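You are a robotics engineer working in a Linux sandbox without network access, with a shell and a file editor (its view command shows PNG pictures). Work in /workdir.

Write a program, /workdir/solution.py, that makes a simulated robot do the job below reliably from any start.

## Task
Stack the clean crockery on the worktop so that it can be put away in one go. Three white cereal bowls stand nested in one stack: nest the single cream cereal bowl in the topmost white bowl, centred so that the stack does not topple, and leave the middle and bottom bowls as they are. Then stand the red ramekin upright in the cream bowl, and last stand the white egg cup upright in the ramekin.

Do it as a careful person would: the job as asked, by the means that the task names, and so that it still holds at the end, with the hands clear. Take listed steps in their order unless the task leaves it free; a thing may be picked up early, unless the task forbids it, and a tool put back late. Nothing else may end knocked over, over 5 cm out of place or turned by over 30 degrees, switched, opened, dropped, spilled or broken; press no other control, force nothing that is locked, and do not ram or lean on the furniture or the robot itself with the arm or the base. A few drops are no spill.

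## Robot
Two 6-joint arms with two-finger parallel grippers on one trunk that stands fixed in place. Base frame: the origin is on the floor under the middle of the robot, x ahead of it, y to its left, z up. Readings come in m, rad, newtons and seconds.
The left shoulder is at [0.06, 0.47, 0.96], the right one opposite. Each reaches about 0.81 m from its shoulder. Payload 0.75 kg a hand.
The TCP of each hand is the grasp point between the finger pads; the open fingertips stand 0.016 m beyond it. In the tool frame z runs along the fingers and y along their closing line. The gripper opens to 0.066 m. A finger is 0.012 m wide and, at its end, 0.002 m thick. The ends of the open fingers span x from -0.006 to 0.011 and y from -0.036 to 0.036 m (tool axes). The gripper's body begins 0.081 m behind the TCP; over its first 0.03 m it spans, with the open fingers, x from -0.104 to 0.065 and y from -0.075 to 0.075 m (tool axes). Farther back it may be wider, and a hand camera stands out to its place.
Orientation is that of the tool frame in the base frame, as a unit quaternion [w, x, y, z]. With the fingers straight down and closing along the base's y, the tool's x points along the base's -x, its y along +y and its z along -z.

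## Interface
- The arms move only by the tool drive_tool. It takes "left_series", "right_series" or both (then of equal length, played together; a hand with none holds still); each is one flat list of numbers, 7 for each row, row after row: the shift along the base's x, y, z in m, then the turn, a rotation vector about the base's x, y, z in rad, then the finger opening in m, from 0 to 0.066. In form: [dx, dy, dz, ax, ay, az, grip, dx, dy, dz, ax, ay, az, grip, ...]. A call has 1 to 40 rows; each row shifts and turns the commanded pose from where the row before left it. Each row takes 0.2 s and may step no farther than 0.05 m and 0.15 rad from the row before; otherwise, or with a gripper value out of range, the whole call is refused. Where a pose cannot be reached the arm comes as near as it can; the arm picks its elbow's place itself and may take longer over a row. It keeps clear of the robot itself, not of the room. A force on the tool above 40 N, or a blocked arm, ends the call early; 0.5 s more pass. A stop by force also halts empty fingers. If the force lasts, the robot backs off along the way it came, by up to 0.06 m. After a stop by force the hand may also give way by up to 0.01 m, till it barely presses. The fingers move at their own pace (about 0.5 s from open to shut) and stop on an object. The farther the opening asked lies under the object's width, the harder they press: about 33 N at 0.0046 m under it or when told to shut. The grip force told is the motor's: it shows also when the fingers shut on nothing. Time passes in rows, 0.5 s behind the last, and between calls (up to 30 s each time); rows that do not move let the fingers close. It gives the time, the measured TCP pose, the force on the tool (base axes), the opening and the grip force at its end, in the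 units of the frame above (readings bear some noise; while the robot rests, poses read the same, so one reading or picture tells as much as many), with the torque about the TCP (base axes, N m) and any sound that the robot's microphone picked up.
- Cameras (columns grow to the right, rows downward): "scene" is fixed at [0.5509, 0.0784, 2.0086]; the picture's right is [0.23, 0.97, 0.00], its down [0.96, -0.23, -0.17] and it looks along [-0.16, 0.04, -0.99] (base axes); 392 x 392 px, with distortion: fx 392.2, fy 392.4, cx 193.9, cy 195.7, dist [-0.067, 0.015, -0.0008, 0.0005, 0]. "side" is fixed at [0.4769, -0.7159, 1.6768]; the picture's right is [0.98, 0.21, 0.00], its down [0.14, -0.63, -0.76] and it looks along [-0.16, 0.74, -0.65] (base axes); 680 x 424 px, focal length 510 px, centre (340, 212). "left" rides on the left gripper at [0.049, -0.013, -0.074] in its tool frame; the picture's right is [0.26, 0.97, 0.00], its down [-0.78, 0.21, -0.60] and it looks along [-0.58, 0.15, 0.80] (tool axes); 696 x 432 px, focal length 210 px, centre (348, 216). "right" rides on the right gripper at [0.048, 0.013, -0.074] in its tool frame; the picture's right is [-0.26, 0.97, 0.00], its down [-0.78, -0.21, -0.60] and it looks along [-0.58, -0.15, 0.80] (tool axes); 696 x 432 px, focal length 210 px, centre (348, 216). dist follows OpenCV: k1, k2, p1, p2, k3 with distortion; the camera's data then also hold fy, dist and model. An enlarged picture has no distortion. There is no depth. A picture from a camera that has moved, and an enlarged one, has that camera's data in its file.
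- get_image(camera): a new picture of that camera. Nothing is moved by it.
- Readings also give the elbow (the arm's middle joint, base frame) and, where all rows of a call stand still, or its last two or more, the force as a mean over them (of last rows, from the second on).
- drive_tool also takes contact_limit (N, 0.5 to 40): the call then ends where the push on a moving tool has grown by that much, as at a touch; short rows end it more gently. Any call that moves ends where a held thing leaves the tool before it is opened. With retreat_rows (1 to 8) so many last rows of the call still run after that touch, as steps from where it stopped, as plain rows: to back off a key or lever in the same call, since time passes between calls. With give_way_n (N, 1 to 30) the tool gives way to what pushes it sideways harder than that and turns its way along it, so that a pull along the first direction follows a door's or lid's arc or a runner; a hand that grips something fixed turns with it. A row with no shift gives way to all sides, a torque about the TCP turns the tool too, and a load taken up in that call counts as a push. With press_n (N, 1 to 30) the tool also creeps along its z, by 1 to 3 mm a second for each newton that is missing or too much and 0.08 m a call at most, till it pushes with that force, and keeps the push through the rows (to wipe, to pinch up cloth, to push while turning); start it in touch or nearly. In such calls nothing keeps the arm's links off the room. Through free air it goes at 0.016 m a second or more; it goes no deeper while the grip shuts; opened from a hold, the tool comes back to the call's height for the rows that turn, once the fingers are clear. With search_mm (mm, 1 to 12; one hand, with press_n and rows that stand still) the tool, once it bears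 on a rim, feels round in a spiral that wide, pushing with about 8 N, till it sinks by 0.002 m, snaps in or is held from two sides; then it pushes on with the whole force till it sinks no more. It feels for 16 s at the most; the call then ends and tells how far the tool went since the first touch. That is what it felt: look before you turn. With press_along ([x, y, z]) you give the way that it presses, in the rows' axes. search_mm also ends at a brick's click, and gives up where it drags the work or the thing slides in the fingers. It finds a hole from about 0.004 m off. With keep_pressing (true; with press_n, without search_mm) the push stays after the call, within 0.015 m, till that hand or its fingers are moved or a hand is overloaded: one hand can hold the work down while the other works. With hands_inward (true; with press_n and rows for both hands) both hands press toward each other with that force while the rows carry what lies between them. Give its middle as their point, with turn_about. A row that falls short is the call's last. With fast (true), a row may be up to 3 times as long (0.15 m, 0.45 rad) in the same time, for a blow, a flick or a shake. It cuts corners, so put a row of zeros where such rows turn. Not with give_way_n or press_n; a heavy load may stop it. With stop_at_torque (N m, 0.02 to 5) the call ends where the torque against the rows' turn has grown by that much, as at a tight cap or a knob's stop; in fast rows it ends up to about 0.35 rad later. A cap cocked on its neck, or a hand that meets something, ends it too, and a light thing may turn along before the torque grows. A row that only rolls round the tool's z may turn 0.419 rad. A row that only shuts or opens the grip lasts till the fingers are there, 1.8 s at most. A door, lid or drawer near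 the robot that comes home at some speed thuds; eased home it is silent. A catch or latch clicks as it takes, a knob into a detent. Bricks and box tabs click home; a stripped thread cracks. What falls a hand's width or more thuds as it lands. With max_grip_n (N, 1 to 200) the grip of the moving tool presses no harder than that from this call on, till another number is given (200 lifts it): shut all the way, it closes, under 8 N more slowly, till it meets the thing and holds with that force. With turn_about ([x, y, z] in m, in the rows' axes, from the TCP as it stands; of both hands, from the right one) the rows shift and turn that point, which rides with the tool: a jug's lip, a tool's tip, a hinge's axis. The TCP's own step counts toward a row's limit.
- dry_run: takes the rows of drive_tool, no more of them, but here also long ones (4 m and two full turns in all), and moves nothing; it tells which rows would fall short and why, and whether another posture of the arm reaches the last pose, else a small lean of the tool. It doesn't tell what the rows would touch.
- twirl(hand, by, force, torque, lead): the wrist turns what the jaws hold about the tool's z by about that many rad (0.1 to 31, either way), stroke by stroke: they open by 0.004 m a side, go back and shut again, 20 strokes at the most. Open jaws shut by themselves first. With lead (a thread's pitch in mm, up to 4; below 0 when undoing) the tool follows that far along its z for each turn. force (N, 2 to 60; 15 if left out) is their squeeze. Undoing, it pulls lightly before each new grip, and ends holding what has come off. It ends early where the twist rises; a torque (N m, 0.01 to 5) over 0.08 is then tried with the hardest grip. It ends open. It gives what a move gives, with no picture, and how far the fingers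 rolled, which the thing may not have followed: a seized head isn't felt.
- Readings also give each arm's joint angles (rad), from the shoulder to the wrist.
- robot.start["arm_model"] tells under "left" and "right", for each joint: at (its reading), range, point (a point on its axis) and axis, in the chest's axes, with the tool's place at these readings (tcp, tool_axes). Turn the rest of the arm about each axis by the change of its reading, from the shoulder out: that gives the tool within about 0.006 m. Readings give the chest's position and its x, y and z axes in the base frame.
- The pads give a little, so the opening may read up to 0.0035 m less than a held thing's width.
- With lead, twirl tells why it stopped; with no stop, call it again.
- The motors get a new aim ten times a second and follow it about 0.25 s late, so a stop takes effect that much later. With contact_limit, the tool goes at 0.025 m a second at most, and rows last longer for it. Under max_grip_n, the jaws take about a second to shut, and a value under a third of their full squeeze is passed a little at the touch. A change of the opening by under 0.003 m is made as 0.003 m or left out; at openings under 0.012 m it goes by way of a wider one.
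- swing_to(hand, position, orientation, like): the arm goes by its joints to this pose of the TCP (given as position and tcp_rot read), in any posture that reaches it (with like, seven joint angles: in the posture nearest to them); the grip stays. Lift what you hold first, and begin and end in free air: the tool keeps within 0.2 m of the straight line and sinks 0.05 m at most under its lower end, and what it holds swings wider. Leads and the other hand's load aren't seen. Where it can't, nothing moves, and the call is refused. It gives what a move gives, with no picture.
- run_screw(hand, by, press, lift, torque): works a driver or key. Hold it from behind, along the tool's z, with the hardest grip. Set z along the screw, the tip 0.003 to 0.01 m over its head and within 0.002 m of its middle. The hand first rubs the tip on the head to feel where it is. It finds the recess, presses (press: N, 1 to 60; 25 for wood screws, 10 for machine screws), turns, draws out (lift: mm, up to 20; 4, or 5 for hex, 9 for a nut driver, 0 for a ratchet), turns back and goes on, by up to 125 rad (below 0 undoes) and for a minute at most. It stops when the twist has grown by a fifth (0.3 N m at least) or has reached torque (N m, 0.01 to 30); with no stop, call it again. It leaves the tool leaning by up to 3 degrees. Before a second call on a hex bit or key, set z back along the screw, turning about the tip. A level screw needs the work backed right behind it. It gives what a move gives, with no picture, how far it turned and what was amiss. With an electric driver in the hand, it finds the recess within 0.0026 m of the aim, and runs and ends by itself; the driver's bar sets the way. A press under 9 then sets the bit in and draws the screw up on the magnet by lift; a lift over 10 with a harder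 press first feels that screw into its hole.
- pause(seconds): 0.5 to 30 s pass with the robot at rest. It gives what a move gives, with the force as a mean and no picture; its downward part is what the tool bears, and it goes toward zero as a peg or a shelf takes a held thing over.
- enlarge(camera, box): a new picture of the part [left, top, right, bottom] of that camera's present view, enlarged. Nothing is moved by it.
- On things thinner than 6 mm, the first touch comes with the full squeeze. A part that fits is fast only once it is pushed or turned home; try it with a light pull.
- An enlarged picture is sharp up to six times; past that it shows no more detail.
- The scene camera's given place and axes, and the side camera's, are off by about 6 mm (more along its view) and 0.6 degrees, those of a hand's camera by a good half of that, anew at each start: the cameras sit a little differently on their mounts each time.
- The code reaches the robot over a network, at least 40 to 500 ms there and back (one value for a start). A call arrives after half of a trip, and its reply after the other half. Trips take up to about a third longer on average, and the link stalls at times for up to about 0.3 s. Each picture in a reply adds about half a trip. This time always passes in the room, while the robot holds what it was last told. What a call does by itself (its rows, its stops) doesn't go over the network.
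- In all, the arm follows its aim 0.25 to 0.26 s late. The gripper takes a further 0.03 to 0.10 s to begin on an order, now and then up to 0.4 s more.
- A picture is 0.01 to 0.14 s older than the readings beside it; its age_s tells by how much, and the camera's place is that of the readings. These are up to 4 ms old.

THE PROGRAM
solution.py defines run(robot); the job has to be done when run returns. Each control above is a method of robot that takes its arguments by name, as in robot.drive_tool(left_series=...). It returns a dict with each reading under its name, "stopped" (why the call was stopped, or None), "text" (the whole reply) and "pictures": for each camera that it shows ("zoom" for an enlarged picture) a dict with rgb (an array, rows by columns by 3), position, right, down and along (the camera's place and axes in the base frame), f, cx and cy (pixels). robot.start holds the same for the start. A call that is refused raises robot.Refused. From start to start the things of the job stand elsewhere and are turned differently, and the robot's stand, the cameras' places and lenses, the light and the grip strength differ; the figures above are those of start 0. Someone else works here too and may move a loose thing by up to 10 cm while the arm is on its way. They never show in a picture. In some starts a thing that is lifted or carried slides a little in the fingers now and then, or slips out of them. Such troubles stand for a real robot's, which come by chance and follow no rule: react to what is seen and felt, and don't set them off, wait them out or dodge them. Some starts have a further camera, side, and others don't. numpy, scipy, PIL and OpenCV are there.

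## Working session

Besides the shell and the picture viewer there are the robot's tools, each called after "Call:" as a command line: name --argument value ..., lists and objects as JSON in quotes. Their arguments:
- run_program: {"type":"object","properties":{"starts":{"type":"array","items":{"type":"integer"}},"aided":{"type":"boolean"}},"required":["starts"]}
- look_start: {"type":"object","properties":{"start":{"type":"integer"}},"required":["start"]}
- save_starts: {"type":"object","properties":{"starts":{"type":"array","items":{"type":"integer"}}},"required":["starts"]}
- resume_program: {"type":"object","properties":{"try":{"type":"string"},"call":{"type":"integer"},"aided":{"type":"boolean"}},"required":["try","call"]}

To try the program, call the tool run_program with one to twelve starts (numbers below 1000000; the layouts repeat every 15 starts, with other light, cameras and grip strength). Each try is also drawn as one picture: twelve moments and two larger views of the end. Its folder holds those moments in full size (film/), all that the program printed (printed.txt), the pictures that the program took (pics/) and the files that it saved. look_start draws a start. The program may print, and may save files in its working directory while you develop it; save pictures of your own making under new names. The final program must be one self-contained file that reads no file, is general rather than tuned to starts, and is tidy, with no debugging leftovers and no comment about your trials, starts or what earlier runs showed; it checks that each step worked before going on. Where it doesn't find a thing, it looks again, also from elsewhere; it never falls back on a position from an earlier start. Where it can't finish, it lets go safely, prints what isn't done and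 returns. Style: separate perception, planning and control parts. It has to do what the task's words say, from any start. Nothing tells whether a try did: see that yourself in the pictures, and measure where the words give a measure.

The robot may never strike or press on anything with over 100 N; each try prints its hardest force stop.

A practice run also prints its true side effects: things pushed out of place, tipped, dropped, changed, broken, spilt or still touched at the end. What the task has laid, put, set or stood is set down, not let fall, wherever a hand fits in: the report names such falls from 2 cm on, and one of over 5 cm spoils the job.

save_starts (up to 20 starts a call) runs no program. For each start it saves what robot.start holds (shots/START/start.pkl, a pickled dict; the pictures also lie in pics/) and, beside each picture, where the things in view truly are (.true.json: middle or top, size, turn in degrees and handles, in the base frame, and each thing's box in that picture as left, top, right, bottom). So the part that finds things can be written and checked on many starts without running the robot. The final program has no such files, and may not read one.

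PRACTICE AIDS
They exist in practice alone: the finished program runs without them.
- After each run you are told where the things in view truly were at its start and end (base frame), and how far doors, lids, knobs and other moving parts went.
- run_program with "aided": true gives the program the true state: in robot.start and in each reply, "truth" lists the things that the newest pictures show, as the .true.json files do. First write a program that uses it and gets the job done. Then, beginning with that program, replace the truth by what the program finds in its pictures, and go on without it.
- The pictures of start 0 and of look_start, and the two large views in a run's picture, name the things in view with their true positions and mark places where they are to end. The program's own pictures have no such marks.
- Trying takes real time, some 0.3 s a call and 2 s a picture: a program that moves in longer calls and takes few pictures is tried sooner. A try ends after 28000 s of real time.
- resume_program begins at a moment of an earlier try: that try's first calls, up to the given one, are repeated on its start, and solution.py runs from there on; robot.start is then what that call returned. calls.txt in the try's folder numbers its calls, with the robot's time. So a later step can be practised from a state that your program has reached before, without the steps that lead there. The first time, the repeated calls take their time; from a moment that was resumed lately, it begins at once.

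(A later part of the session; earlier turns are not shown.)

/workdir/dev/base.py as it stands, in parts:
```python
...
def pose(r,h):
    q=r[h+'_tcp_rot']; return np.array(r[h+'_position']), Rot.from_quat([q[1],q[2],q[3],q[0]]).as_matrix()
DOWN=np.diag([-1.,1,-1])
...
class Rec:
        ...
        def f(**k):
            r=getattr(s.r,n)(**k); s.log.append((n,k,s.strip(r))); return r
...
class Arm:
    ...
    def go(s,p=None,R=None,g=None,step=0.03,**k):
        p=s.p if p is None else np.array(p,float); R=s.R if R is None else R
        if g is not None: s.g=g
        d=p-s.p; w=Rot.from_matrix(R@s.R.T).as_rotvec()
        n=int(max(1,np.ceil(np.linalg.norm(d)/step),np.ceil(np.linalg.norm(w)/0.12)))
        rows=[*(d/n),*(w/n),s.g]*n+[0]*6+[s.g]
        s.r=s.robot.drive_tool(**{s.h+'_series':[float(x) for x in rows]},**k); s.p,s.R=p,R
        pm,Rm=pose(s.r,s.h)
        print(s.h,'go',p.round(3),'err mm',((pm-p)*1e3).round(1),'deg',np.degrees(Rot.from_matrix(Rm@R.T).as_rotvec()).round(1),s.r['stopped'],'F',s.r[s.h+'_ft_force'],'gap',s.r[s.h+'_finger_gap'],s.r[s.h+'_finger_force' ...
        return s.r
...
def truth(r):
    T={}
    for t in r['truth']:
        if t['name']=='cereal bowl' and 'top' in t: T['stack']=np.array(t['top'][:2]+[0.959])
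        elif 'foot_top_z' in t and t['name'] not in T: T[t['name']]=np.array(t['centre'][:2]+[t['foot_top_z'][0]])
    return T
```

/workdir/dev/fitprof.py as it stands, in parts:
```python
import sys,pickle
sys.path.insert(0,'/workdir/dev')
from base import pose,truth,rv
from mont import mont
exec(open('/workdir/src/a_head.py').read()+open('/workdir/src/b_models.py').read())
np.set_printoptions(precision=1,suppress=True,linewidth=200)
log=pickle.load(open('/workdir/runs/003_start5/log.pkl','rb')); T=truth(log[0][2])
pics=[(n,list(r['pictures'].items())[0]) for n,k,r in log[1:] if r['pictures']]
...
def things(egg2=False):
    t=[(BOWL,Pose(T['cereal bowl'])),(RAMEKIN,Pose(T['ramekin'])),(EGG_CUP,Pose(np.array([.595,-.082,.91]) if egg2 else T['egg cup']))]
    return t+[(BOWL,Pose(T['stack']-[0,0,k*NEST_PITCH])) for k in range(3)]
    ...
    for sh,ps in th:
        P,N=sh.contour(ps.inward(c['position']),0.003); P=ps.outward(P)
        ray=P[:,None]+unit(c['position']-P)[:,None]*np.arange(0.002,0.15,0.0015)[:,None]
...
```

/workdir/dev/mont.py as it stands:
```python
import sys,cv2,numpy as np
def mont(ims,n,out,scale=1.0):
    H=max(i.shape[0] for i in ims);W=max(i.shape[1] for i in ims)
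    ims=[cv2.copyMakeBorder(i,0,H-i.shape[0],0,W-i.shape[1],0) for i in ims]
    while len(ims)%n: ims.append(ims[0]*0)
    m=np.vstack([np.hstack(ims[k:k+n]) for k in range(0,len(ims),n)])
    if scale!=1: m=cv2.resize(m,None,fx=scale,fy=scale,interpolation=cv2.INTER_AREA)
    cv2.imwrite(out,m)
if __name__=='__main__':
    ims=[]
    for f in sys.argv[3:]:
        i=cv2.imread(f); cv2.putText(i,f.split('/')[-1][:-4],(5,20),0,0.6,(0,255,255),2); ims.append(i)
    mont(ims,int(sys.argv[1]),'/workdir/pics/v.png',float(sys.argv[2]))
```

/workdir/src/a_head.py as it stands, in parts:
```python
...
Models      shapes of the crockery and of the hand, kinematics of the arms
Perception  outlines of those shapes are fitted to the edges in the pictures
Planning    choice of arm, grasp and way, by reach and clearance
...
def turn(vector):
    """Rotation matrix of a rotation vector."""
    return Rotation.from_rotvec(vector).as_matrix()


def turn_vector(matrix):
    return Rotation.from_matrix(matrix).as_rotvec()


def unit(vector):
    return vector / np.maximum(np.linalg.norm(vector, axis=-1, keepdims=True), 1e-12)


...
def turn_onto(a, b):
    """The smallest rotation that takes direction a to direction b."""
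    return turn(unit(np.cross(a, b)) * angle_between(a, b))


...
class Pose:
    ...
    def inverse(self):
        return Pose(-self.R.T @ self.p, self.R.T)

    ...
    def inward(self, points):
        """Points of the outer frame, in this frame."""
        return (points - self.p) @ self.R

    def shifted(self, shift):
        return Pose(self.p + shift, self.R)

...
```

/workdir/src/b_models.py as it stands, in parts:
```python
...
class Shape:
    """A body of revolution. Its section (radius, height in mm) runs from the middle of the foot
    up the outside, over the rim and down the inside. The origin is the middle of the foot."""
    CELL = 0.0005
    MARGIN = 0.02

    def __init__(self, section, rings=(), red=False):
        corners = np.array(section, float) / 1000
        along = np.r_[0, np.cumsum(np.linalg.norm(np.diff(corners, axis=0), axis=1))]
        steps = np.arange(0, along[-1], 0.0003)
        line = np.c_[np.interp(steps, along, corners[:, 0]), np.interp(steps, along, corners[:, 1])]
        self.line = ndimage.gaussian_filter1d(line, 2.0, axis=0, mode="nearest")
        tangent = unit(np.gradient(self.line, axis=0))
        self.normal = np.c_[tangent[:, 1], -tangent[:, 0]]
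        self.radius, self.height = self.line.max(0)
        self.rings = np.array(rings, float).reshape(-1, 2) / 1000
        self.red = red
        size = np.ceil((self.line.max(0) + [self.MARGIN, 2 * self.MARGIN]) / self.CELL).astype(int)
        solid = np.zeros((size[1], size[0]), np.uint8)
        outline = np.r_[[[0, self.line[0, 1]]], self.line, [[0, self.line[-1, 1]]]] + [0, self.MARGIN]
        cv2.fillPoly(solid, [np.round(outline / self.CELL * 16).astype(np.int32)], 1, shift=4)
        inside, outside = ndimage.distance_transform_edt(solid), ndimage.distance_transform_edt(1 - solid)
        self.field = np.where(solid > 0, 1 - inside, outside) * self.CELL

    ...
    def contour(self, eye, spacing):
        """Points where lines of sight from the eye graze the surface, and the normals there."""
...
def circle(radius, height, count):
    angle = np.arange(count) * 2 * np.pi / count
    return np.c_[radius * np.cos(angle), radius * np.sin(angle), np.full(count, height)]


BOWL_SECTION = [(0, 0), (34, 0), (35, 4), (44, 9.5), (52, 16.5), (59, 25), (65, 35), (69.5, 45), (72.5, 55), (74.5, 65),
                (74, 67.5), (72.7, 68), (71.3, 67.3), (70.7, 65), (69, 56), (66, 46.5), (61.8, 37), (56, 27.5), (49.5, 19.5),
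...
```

View /workdir/pics/v.png

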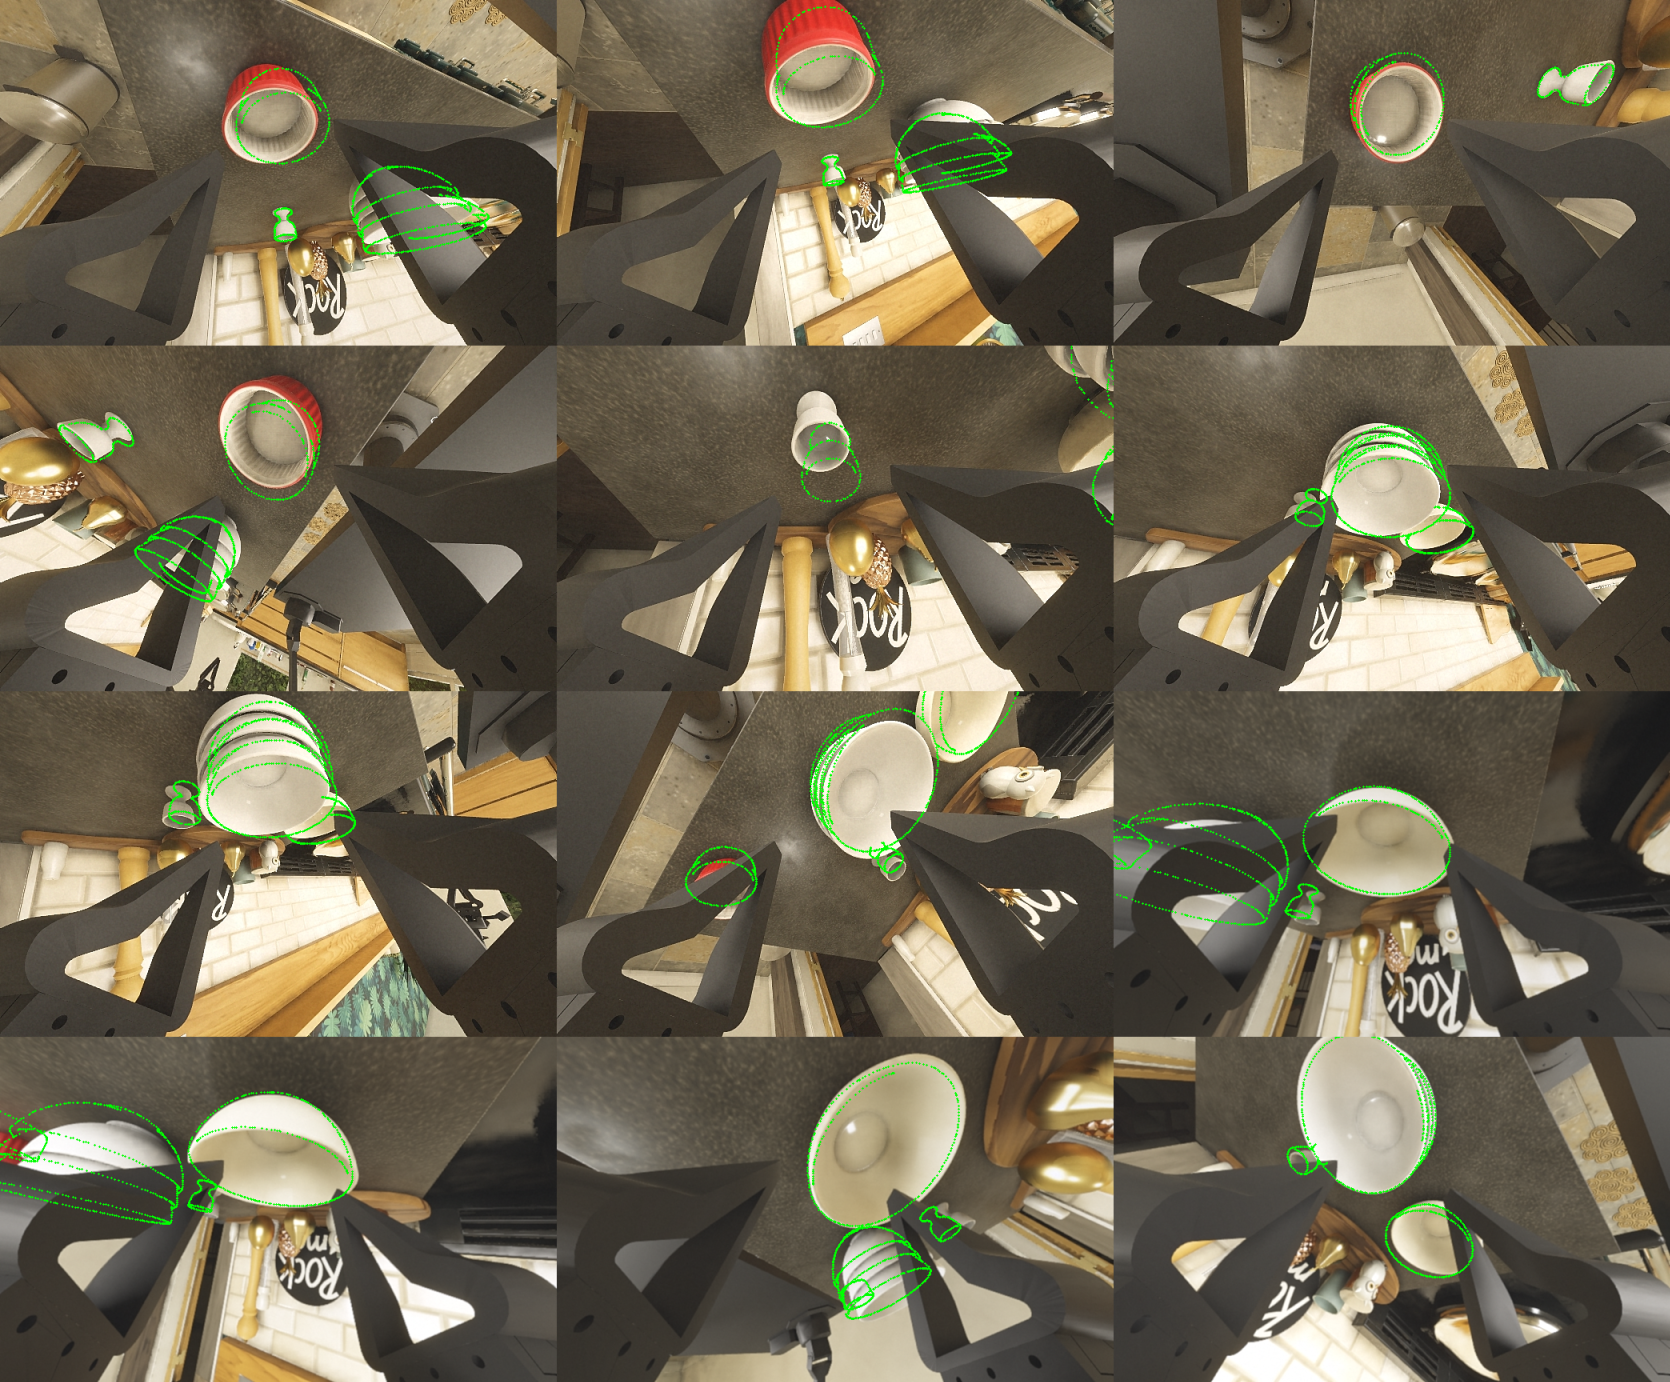

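```bash
cd /workdir; python3 - <<'E'
s=open('src/b_models.py').read()
i=s.index('BOWL_SECTION =')
s=s[:i]+'''def nested(section, count, pitch):
    """The section of so many bowls in a stack, as one body."""
    rim = int(np.argmax([z for _, z in section]))
    outside, inside = section[:rim], section[rim:]
    seam = section[rim][1] - 13
    whole = []
    for level in range(count):
        part = [c for c in outside if level == 0 or c[1] >= seam - pitch]
        part += [c for c in inside if level == count - 1 or c[1] >= seam]
        whole += [(r, z + level * pitch) for r, z in part]
    return whole


NEST_PITCH = 0.0245
BOWL_SECTION = [(0, 0), (34, 0), (35, 4), (44, 9.5), (52, 16.5), (59, 25), (65, 35), (69.5, 45), (72.5, 55), (74.5, 65),
                (74, 67.5), (72.7, 68), (71.3, 67.3), (70.7, 65), (69, 56), (66, 46.5), (61.8, 37), (56, 27.5), (49.5, 19.5),
                (42, 13.5), (32, 9), (30, 8), (0, 8)]
RAMEKIN_SECTION = [(0, 0), (39, 0), (41.5, 2), (42.5, 8), (43, 22), (43.5, 36), (44.5, 39), (44.6, 43), (43.6, 45.4), (42, 46),
                   (40.4, 45.3), (39.6, 43), (39.3, 36), (38, 10), (36, 7.5), (0, 7.5)]
EGG_CUP_SECTION = [(0, 0), (20, 0), (21, 1.5), (20.3, 3.5), (14, 8), (9.5, 14), (9, 19), (12, 25), (18, 30), (22, 36), (23.7, 45),
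                   (24.5, 59), (24, 61.3), (22.8, 62), (21.6, 61.3), (21, 59), (20.3, 45), (18, 37), (12, 31), (0, 28)]
STACK, BOWL, RAMEKIN, EGG_CUP = "white bowls", "cream bowl", "ramekin", "egg cup"
SHAPES = {
    STACK: Shape(nested(BOWL_SECTION, 3, NEST_PITCH * 1000)),
    BOWL: Shape(BOWL_SECTION),
    RAMEKIN: Shape(RAMEKIN_SECTION, red_to=(42.3, 46)),
    EGG_CUP: Shape(EGG_CUP_SECTION),
}

# One finger in mm: tool x, outward from the gap, tool z.
FINGER_TIP = [(0.6, 0, 16), (-6, 0, 15)]
FINGER_BACK = [(12.1, 4.5, -37.3), (15.8, 4.9, -41.7), (19, 5.3, -45.6), (20, 5.7, -49.3), (19.2, 6, -52.3), (17.3, 6.3, -54.8),
               (12.4, 6.4, -57.7)]
FINGER_BLADE = FINGER_TIP + [(0.6, 1.5, 16), (-6, 1.5, 15), FINGER_BACK[0], (12.2, 22, -36.5), (-26, 4, -37), (-26, 22, -37)]
FINGER_ROOT = FINGER_BACK + [(x, 25, z) for x, _, z in FINGER_BACK[1:]] + [(12.2, 22, -36.5)] + [
    (x, y, z) for y in (5.5, 25) for x, z in ((-26, -37), (-31, -53))]
FINGER_BASE = list(itertools.product((-26, 12), (6.5, 25), (-55, -81)))
FINGER_EDGES = [
    [FINGER_TIP[0]] + FINGER_BACK,
    [(0.6, 1.5, 16), (12.2, 22, -36.5)],
    [FINGER_TIP[1], (-30.5, 5.5, -51)],
    [(-3.7, 0.5, -3.3), (3, 4.8, -42)],
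    [(-3.7, 0.5, -3.3), (-23.4, 6.1, -54), (11, 6.2, -54.3)],
]


def on_fingers(points_mm, gap):
    """Points of one finger, placed on both fingers, in the tool's frame."""
    points = np.array(points_mm, float) / 1000 + [0, gap / 2, 0]
    return [points, points * [1, -1, 1]]


'''
s=s.replace('def __init__(self, section, rings=(), red=False):','def __init__(self, section, red_to=None):')
s=s.replace('''        self.rings = np.array(rings, float).reshape(-1, 2) / 1000
        self.red = red
''','''        self.red_to = None if red_to is None else np.array(red_to) / 1000
''')
s=s.replace('''up the outside, over the rim and down the inside. The origin is the middle of the foot."""''','''up the outside, over the rim and down the inside. The origin is the middle of the foot.
    red_to is the place in the section where a red outside meets the white inside."""''')
open('src/b_models.py','w').write(s)
E
cat > src/c_vision.py <<'E'
# ---------------------------------------------------------------- perception: fitting outlines

LIGHT_ON_DARK, RED_ON_LIGHT, ANY_CONTRAST = 0, 1, 2


class View:
    """A picture and its camera. The camera's frame has x right, y down and z along the view."""

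    def __init__(self, picture):
        self.rgb = np.asarray(picture["rgb"], np.float32)
        self.smooth = cv2.GaussianBlur(self.rgb, (0, 0), 0.8)
        axes = np.column_stack([picture[k] for k in ("right", "down", "along")])
        self.pose = Pose(np.array(picture["position"], float), Rotation.from_matrix(axes).as_matrix())
        self.f = np.array([picture["f"], picture.get("fy", picture["f"])], float)
        self.centre = np.array([picture["cx"], picture["cy"]], float) - 0.5
        self.dist = np.array(picture.get("dist", np.zeros(5)), float)
        self.size = np.array(self.rgb.shape[1::-1])
        self.hidden = np.zeros(self.rgb.shape[:2], np.uint8)

    def pixels(self, points):
        """Where points of the camera's frame show."""
        xy = points[..., :2] / np.maximum(points[..., 2:], 0.004)
        if self.dist.any():
            k1, k2, p1, p2, k3 = self.dist[:5]
            x, y = np.clip(xy[..., 0], -1.2, 1.2), np.clip(xy[..., 1], -1.2, 1.2)
            r2 = x * x + y * y
            gain = 1 + r2 * (k1 + r2 * (k2 + r2 * k3))
            xy = np.stack([x * gain + 2 * p1 * x * y + p2 * (r2 + 2 * x * x),
                           y * gain + 2 * p2 * x * y + p1 * (r2 + 2 * y * y)], -1)
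        return xy * self.f + self.centre

    def project(self, points):
        return self.pixels(self.pose.inward(points))

    def shows(self, pixels):
        inside = np.all((pixels > 2) & (pixels < self.size - 3), axis=-1)
        at = np.clip(pixels + 0.5, 0, self.size - 1).astype(int)
        return inside & (self.hidden[at[..., 1], at[..., 0]] == 0)

    def sample(self, pixels, image=None):
        grid = pixels.reshape(len(pixels), -1, 2).astype(np.float32)
        image = self.smooth if image is None else image
        values = cv2.remap(image, grid, None, cv2.INTER_LINEAR, borderMode=cv2.BORDER_REPLICATE)
        return values.reshape(pixels.shape[:-1] + (-1,))

    def hide_fingers(self, mount, gap):
        for piece in (FINGER_BLADE, FINGER_ROOT, FINGER_BASE):
            for points in on_fingers(piece, gap):
                outline = np.clip(self.pixels(mount.inward(points)), -5000, 5000).astype(np.int32)
                cv2.fillConvexPoly(self.hidden, cv2.convexHull(outline), 1)
        self.hidden = cv2.dilate(self.hidden, np.ones((7, 7), np.uint8))


@dataclass
class Outline:
    """The visible edges of a thing, in its own frame."""
    points: np.ndarray
    normals: np.ndarray
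    kinds: np.ndarray

    def where(self, keep):
        return Outline(self.points[keep], self.normals[keep], self.kinds[keep])


def outline_of(name, camera, poses, spacing):
    """The edges that a camera sees of one thing among others, each with the contrast to be expected."""
    shape, pose = SHAPES[name], poses[name]
    eye = pose.inward(camera.p)
    points, normals = shape.contour(eye, spacing)
    red = np.zeros(len(points), bool)
    seam = np.zeros(len(points), bool)
    if shape.red_to is not None:
        red = np.sum(points[:, :2] * normals[:, :2], axis=1) > 0
        keep = red & (np.hypot(points[:, 0], points[:, 1] ) > 0.02) & (
            (points[:, 2] < shape.height - 0.0004))
        ring = circle(*shape.red_to, int(2 * np.pi * shape.red_to[0] / spacing))
        points = np.r_[points[keep], ring + 0.0004 * UP]
        normals = np.r_[normals[keep], -unit(ring * [1, 1, 0])]
        seam = np.arange(len(points)) >= keep.sum()
        red = np.ones(len(points), bool)
    world = pose.outward(points)
    steps = np.arange(0.002, 0.17, 0.002)[:, None]
    sight = unit(camera.p - world)[:, None]
    clear = np.ones(len(points), bool)
    backed = np.zeros(len(points), bool)
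    for other, other_pose in poses.items():
        depth = SHAPES[other].distance(other_pose.inward(world[:, None] + sight * np.r_[steps, -steps]))
        clear &= depth[:, :len(steps)].min(1, initial=1) > -0.0002
        backed |= depth[:, len(steps):].min(1, initial=1) < -0.0002
    kinds = np.where(seam | (red & backed), RED_ON_LIGHT, np.where(backed, ANY_CONTRAST, LIGHT_ON_DARK))
    return Outline(points, normals, kinds).where(clear)


def image_edges(view, points, normals):
    """Pixels and unit normals in the picture of edge points given in the camera's frame."""
    pixels = view.pixels(points)
    tangents = unit(np.cross(normals, points))
    along = unit(view.pixels(points + 1e-4 * tangents) - pixels)
    across = np.c_[along[:, 1], -along[:, 0]]
    outward = view.pixels(points + 1e-4 * normals) - pixels
    return pixels, across * np.sign(np.sum(across * outward, axis=1))[:, None]


def edge_strength(falls, levels, kinds):
    """How much of an edge (0 to 1) a fall of colour per pixel is, for the kind of edge expected."""
    kinds = kinds.reshape((-1,) + (1,) * (falls.ndim - 2))
    fall = np.where(kinds == LIGHT_ON_DARK, falls[..., 0],
                    np.where(kinds == RED_ON_LIGHT, -falls[..., 1], 2 * np.abs(falls).mean(-1)))
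    return np.maximum(fall, 0) / (np.maximum(fall, 0) + 3 + 0.06 * levels)


def find_edges(view, pixels, across, kinds, reach):
    """For each point, the offset along its normal to the likeliest edge, and that edge's strength."""
    step = 0.5
    offsets = np.arange(-reach - 2 * step, reach + 2.5 * step, step)
    lines = pixels[:, None] + offsets[:, None] * across[:, None]
    aside = across[:, None, ::-1] * [1.2, -1.2]
    colours = (view.sample(lines) + view.sample(lines + aside) + view.sample(lines - aside)) / 3
    falls = (colours[:, :-2] - colours[:, 2:]) / (2 * step)
    offsets = offsets[1:-1]
    strength = edge_strength(falls, colours.mean((1, 2))[:, None], kinds) * view.shows(lines[:, 1:-1])
    before, middle, after = strength[:, :-2], strength[:, 1:-1], strength[:, 2:]
    peaks = middle * ((middle >= before) & (middle > after))
    best = np.argmax(peaks ** 2 * np.exp(-0.5 * (offsets[1:-1] / reach) ** 2), axis=1)
    rows = np.arange(len(best))
    a, b, c = before[rows, best], middle[rows, best], after[rows, best]
    fine = np.clip(0.5 * (a - c) / np.minimum(a - 2 * b + c, -1e-6), -0.5, 0.5)
    return offsets[best + 1] + step * fine, peaks[rows, best]


def best_shifts(view, points, normals, kinds, shifts, blur, count, costs=0.0):
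    """Of many shifts of an outline (camera's frame), those few distinct ones that meet most edges."""
    image = cv2.GaussianBlur(view.rgb, (0, 0), blur)
    slopes = [cv2.Sobel(image, cv2.CV_32F, *order, scale=-blur / 8) for order in ((1, 0), (0, 1))]
    across = image_edges(view, points, normals)[1]
    scores = []
    for batch in np.array_split(shifts, 1 + len(shifts) // 2000):
        pixels = view.pixels(points[:, None] + batch)
        falls = sum(view.sample(pixels, slope) * across[:, k, None, None] for k, slope in enumerate(slopes))
        strength = edge_strength(falls, view.sample(pixels, image).mean(-1), kinds)
        scores.append(np.where(view.shows(pixels), strength, 0.2).mean(0))
    scores = np.concatenate(scores) - costs
    centres = view.pixels(points.mean(0) + shifts)
    chosen = []
    while len(chosen) < count and scores.max() > -1:
        best = np.argmax(scores)
        chosen.append(shifts[best])
        scores[np.linalg.norm(centres - centres[best], axis=1) < 3 * blur] = -9
    return chosen


def nudged(pose, change, pivot):
    """The pose after a shift and a turn (six numbers) about a point."""
    rotation = turn(change[3:])
    return Pose(pivot + change[:3] + rotation @ (pose.p - pivot), rotation @ pose.R)


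def change_between(pose, start, lever):
    """The shift and turn about a point of the body (lever, in its frame) that lead from start to pose."""
    return np.r_[pose.outward(lever) - start.outward(lever), turn_vector(pose.R @ start.R.T)]


def doubt(shift, tilt, height=None):
    """Standard deviations of a pose: in m sideways and in height, and in degrees."""
    return np.array([shift, shift, shift if height is None else height] + [np.radians(tilt)] * 3)


CAMERA = "camera"


@dataclass
class Fit:
    """Poses of the camera and the things, and for each thing how well the picture bears it out."""
    poses: dict
    support: dict = field(default_factory=dict)
    seen: dict = field(default_factory=dict)
    offside: float = 0.0


class Fitter:
    """Adjusts the poses of a camera and of things till the things' outlines lie on a picture's edges.

    beliefs holds the expected pose of the camera and of each thing, doubts their standard deviations.
    A held thing moves with the camera."""
    EDGE_NOISE = 2.0

    def __init__(self, view, beliefs, doubts, held=None, camera_lever=np.zeros(3)):
        self.view, self.beliefs, self.doubts, self.held = view, beliefs, doubts, held
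        self.levers = {name: SHAPES[name].height * UP for name in beliefs if name != CAMERA}
        self.levers[CAMERA] = camera_lever

    def in_camera(self, poses, name):
        camera = self.beliefs[CAMERA] if name == self.held else poses[CAMERA]
        return camera.inverse() @ poses[name]

    def outline(self, poses, name, pitch=4.0):
        local = {n: self.in_camera(poses, n) for n in poses if n != CAMERA}
        distance = np.linalg.norm(local[name].outward(self.levers[name]))
        outline = outline_of(name, Pose(np.zeros(3)), local, max(pitch * distance / self.view.f[0], 0.0015))
        return outline.where(local[name].outward(outline.points)[:, 2] > 0.015)

    def measure(self, poses, name, outline, reach):
        local = self.in_camera(poses, name)
        points = local.outward(outline.points)
        pixels, across = image_edges(self.view, points, outline.normals @ local.R.T)
        keep = self.view.shows(pixels)
        if keep.sum() < 8:
            return None
        offsets, strength = find_edges(self.view, pixels[keep], across[keep], outline.kinds[keep], reach)
        return outline.where(keep), pixels[keep] + offsets[:, None] * across[keep], across[keep], offsets, strength

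    def refine(self, poses, names, reaches):
        poses = dict(poses)
        blocks = [CAMERA] + list(names)
        stiffness = 1 / np.concatenate([self.doubts[b] for b in blocks]) ** 2
        for reach in reaches:
            found = {name: self.measure(poses, name, self.outline(poses, name), reach) for name in names}
            for _ in range(3):
                drift = np.concatenate([change_between(poses[b], self.beliefs[b], self.levers[b]) for b in blocks])
                matrix, pull = np.diag(stiffness), -stiffness * drift
                for name, edges in found.items():
                    if edges is not None:
                        slopes, errors, weights = self.linearise(poses, name, edges, blocks, reach)
                        matrix += (slopes.T * weights) @ slopes
                        pull += (slopes.T * weights) @ errors
                for block, change in zip(blocks, np.linalg.solve(matrix, pull).reshape(-1, 6)):
                    poses[block] = nudged(poses[block], change, poses[block].outward(self.levers[block]))
        return poses

    def linearise(self, poses, name, edges, blocks, reach):
        outline, targets, across, _, strength = edges
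        camera = self.beliefs[CAMERA] if name == self.held else poses[CAMERA]
        world = poses[name].outward(outline.points)
        pixels = self.view.pixels(camera.inward(world))
        errors = np.sum((targets - pixels) * across, axis=1)
        slope = np.column_stack([np.sum((self.view.pixels(camera.inward(world + step)) - pixels) * across, axis=1)
                                 for step in 1e-5 * np.eye(3)]) / 1e-5
        slopes = np.zeros((len(world), len(blocks), 6))
        for block, sign in ((name, 1), (CAMERA, 0 if name == self.held else -1)):
            arm = world - poses[block].outward(self.levers[block])
            slopes[:, blocks.index(block)] = sign * np.c_[slope, np.cross(arm, slope)]
        trust = np.clip(strength / 0.6, 0, 1) ** 2 * np.where(outline.kinds == ANY_CONTRAST, 0.25, 1.0)
        weights = trust / (1 + (errors / (0.25 * reach)) ** 2) ** 2 / self.EDGE_NOISE ** 2
        return slopes.reshape(len(world), -1), errors, weights

    def judge(self, poses, names):
        fit = Fit(poses)
        for name in names:
            edges = self.measure(poses, name, self.outline(poses, name), 3.0)
            fit.support[name], fit.seen[name] = 0.0, 0.0
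            if edges is not None:
                outline, _, _, offsets, strength = edges
                weights = np.where(outline.kinds == ANY_CONTRAST, 0.25, 1.0)
                good = np.clip((strength - 0.15) / 0.25, 0, 1) * np.clip(2.2 - np.abs(offsets), 0, 1)
                fit.support[name], fit.seen[name] = float(good @ weights / weights.sum()), float(weights.sum())
        return fit

    def search(self, poses, name, moving, span):
        """Finds a thing that may lie up to span (m) from where it is expected, by moving it or the camera."""
        outline = self.outline(poses, name, pitch=6.0)
        local = self.in_camera(poses, name)
        points, normals = local.outward(outline.points), outline.normals @ local.R.T
        shown = self.view.shows(self.view.pixels(points))
        if shown.sum() < 8:
            return self.judge(poses, [name])
        near = np.linalg.norm(np.clip(self.view.pixels(points), 0, self.view.size) - self.view.pixels(points), axis=1) < 40
        middle = points[shown].mean(0)
        blur = 2.5
        step = 1.3 * blur * middle[2] / self.view.f[0]
        side = np.arange(-int(span / step), int(span / step) + 1) * step
        depth = np.linspace(-1, 1, 7) * min(0.6 * span, 0.02)
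        sight = unit(middle)
        grid = np.stack(np.meshgrid(side, side, depth), -1).reshape(-1, 3)
        shifts = grid[np.linalg.norm(grid, axis=1) <= span] @ turn_onto(UP, sight).T
        costs = 0.05 * np.sum(shifts ** 2, axis=1) / span ** 2
        fits = []
        for shift in best_shifts(self.view, points[near], normals[near], outline.kinds[near], shifts, blur, 3, costs):
            camera = self.beliefs[CAMERA] if name == self.held else poses[CAMERA]
            moved = poses[moving].shifted(camera.R @ shift * (-1 if moving == CAMERA else 1))
            fits.append(self.judge(self.refine({**poses, moving: moved}, [name], (9, 6, 4, 3)), [name]))
            if fits[-1].support[name] > 0.85:
                break
        return max(fits, key=lambda fit: fit.support[name] * fit.seen[name] / (fit.seen[name] + 10))


E
cat > dev/lib.py <<'E'
import sys,pickle,glob,time,json
sys.path.insert(0,'/workdir/dev')
from mont import mont
exec(''.join(open(f).read() for f in sorted(glob.glob('/workdir/src/*.py'))))
np.set_printoptions(precision=1,suppress=True,linewidth=200)
def read_pose(r,h):
    q=r[h+'_tcp_rot']; return Pose(np.array(r[h+'_position']), Rotation.from_quat([q[1],q[2],q[3],q[0]]).as_matrix())
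def truth_poses(things):
    T={}
    for t in things:
        if t['name']=='cereal bowl' and 'top' in t: T[STACK]=Pose(np.array(t['top'][:2]+[0.91]))
        elif 'foot_top_z' in t:
            n={'cereal bowl':BOWL}.get(t['name'],t['name'])
            if n in SHAPES and n not in T: T[n]=Pose(np.array(t['centre'][:2]+[t['foot_top_z'][0]]))
    return T
def draw(F,poses,names,s=1,text=''):
    v=np.clip(F.view.rgb[:,:,::-1],0,255).astype(np.uint8).copy()
    cs,_=cv2.findContours(F.view.hidden,cv2.RETR_LIST,cv2.CHAIN_APPROX_NONE); cv2.drawContours(v,cs,-1,(255,128,0),1)
    v=cv2.resize(v,None,fx=s,fy=s,interpolation=cv2.INTER_CUBIC)
    for n in names:
        o=F.outline(poses,n,6.0); u=F.view.pixels(F.in_camera(poses,n).outward(o.points)); k=F.view.shows(u)
        for p,kk in zip(u[k],o.kinds[k]): cv2.circle(v,tuple(((p+.5)*s*16-8).astype(int)),16,[(0,255,0),(255,255,0),(255,0,255)][kk],-1,cv2.LINE_AA,4)
    cv2.putText(v,text,(5,20),0,0.6,(0,255,255),2)
    return v
E
cat > dev/t1.py <<'E'
from lib import *
log=pickle.load(open('/workdir/runs/003_start5/log.pkl','rb')); T=truth_poses(log[0][2]['truth'])
recs=[];last=log[0][2]
for n,k,r in log[1:]:
    if 'time' in r: last=r
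    if r['pictures']: recs.append((list(r['pictures'].items())[0],last))
main=dict(zip(range(16,36),[RAMEKIN]*4+[EGG_CUP]*4+[STACK]*4+[BOWL]*4+[STACK]*4))
ims=[];out=[]
for i in main:
    (h,c),r=recs[i]; view=View(c); tool=read_pose(r,h); mount=tool.inverse()@view.pose
    mount=mount.shifted(np.array([-.004,0,.004]) if h=='right' else 0)
    view.hide_fingers(mount,r[h+'_finger_gap'])
    B=dict(T); B[CAMERA]=tool@mount
    if i>20: B[EGG_CUP]=Pose(np.array([.595,-.082,.91]))
    D={n:doubt(0.0005,0.1) for n in T}; D[CAMERA]=doubt(0.015,4)
    F=Fitter(view,B,D,camera_lever=mount.inward(np.zeros(3)))
    t=time.time(); f=F.search(B,main[i],CAMERA,0.04); e1=change_between(f.poses[CAMERA],B[CAMERA],F.levers[CAMERA])
    p=F.refine(f.poses,list(T),(10,6,4,3)); f2=F.judge(p,list(T)); e=change_between(p[CAMERA],B[CAMERA],F.levers[CAMERA])
    q=np.array(r[h+'_joint angles']); az=np.arctan2(tool.p[1]-(.47 if h=='left' else -.47),tool.p[0]-.06); A=turn([0,0,-az])
    print(i,h,main[i][:5],f'{f.support[main[i]]:.2f}',A@e1[:3]*1e3,A@np.degrees(e1[3:]),'| all',A@e[:3]*1e3,A@np.degrees(e[3:]),[f'{f2.support[n]:.2f}/{f2.seen[n]:.0f}' for n in T],f'{time.time()-t:.1f}s')
    ims.append(draw(F,p,list(T),1,str(i))); out.append((view,p,main[i]))
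pickle.dump([(recs[i][0][1],o[1],o[0].hidden) for i,o in zip(main,out)],open('/tmp/fits5.pkl','wb')) if 0 else None
mont([ims[k-16] for k in (16,17,19,20,21,24,25,26,28,29,30,33)],3,'/workdir/pics/v.png',0.85)
E
cd dev; python3 t1.py
```

```text
16 right ramek 0.93 [-0.8  1.5 -0.3] [ 4.5 -1.8  4.3] | all [-0.7  1.4 -0.2] [ 4.6 -1.6  4.3] ['0.00/0', '0.34/62', '0.93/227', '0.23/70'] 0.4s
17 right ramek 0.95 [-0.2 -3.4  1.6] [ 4.5 -1.4  4.3] | all [-0.2 -3.5  1.6] [ 4.7 -1.4  4.1] ['0.02/7', '0.17/105', '0.95/202', '0.21/70'] 0.4s
18 right ramek 0.89 [-1.5  1.  -0.1] [ 4.5 -1.8  3.5] | all [-1.3  1.3  0. ] [ 4.5 -1.6  3.2] ['0.00/0', '0.00/0', '0.89/231', '0.12/67'] 0.4s
19 right ramek 0.90 [-1.3  4.3 -0.4] [ 4.6 -2.6 -0.7] | all [-0.1  4.8  0.2] [ 4.9 -2.  -2.1] ['0.00/0', '0.59/97', '0.89/247', '0.92/72'] 0.4s
20 right egg c 0.99 [ 5.3 -0.6 24.5] [ 4.2 -4.5  0. ] | all [ 5.2 -0.8 24.5] [ 4.2 -4.5  0.9] ['0.51/40', '0.37/24', '0.00/0', '0.99/107'] 0.5s
21 right egg c 0.67 [-2.6 -5.1 -6.9] [ 3.9  1.1 -0.1] | all [-3.  -4.9 -7. ] [ 4.   1.1 -0.4] ['0.15/14', '0.00/0', '0.00/0', '0.68/102'] 0.6s
22 right egg c 0.98 [-1.   0.6  0.1] [ 4.4 -1.   0.1] | all [-1.   0.6  0.1] [ 4.4 -1.   0.1] ['0.00/0', '0.00/0', '0.00/0', '0.98/66'] 0.5s
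23 right egg c 0.99 [0.1 1.6 1. ] [ 3.9 -1.   0.1] | all [-2.3 -0.2  1.6] [ 4.7 -1.3 -0.5] ['0.77/72', '0.88/107', '0.00/0', '0.99/100'] 0.4s
24 right white 0.92 [-1.2  3.1  2.9] [ 4.3 -1.   0.3] | all [-1.5  4.3  2.7] [ 4.4 -1.2 -0.4] ['0.99/51', '0.93/182', '0.00/0', '0.74/53'] 0.6s
25 right white 0.93 [-1.2 -0.8  4.1] [ 4.5 -0.8 -0.1] | all [-1.3  1.2  3.9] [ 4.6 -1.1 -1.4] ['0.82/50', '0.94/209', '0.00/0', '1.00/66'] 0.6s
26 right white 0.97 [-1.1  2.5  2.4] [ 4.8 -1.   0.3] | all [-1.8  3.4  2. ] [ 4.8 -1.3 -0.3] ['0.94/44', '0.96/171', '0.34/49', '1.00/44'] 0.6s
27 right white 0.87 [6.1 7.2 8.5] [2.  1.8 1. ] | all [-1.4  2.8  2.7] [ 4.  -1.3  0.7] ['0.50/64', '0.97/156', '0.00/0', '0.00/0'] 0.6s
28 left cream 0.92 [ 3.4 -4.4 -3.2] [ 1.9  1.  -0.4] | all [ 3.4 -3.1 -3. ] [ 1.9  1.1 -1.5] ['0.93/138', '0.09/48', '0.00/0', '0.30/29'] 0.4s
29 left cream 0.84 [ 4.3 -4.3 -3.4] [ 3.1  0.8 -0.3] | all [ 4.3 -3.6 -3.3] [ 3.   0.8 -0.8] ['0.81/165', '0.27/70', '0.16/28', '0.58/6'] 0.7s
30 left cream 0.96 [ 2.1 -5.1 -4.9] [ 1.9  0.7 -0.5] | all [ 1.9 -2.2 -5. ] [ 1.8  0.6 -2.8] ['0.95/181', '0.31/102', '0.28/38', '0.19/56'] 0.5s
31 left cream 0.91 [ 3.1 -2.6 -4.1] [ 2.4  1.  -0.2] | all [ 3.1 -2.6 -4.1] [ 2.5  1.  -0.2] ['0.91/135', '0.00/0', '0.00/0', '0.00/0'] 0.5s
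32 left white 0.97 [ 3.4 -3.9 -4.8] [ 1.7  0.6 -0.4] | all [ 3.2  0.8 -4.1] [ 1.6  0.8 -3.4] ['1.00/69', '0.97/190', '0.10/33', '0.95/39'] 0.7s
33 left white 0.97 [ 4.2 -3.5 -4.6] [ 3.   0.5 -0.3] | all [ 3.8 -0.1 -4.1] [ 3.   0.6 -3. ] ['0.95/39', '0.97/198', '0.57/82', '0.79/24'] 0.7s
34 left white 0.97 [ 0.9 -4.8 -6.2] [ 1.9  0.4 -0.5] | all [ 0.4 -0.5 -6.6] [ 1.7  0.  -3.4] ['0.00/0', '0.95/212', '0.96/47', '1.00/57'] 0.6s
35 left white 0.93 [ 2.  -2.4 -5.5] [ 2.3  0.6 -0.2] | all [ 2.1  1.2 -5.1] [ 2.4  0.7 -3.1] ['0.98/60', '0.94/160', '0.00/0', '0.56/32'] 0.5s
```

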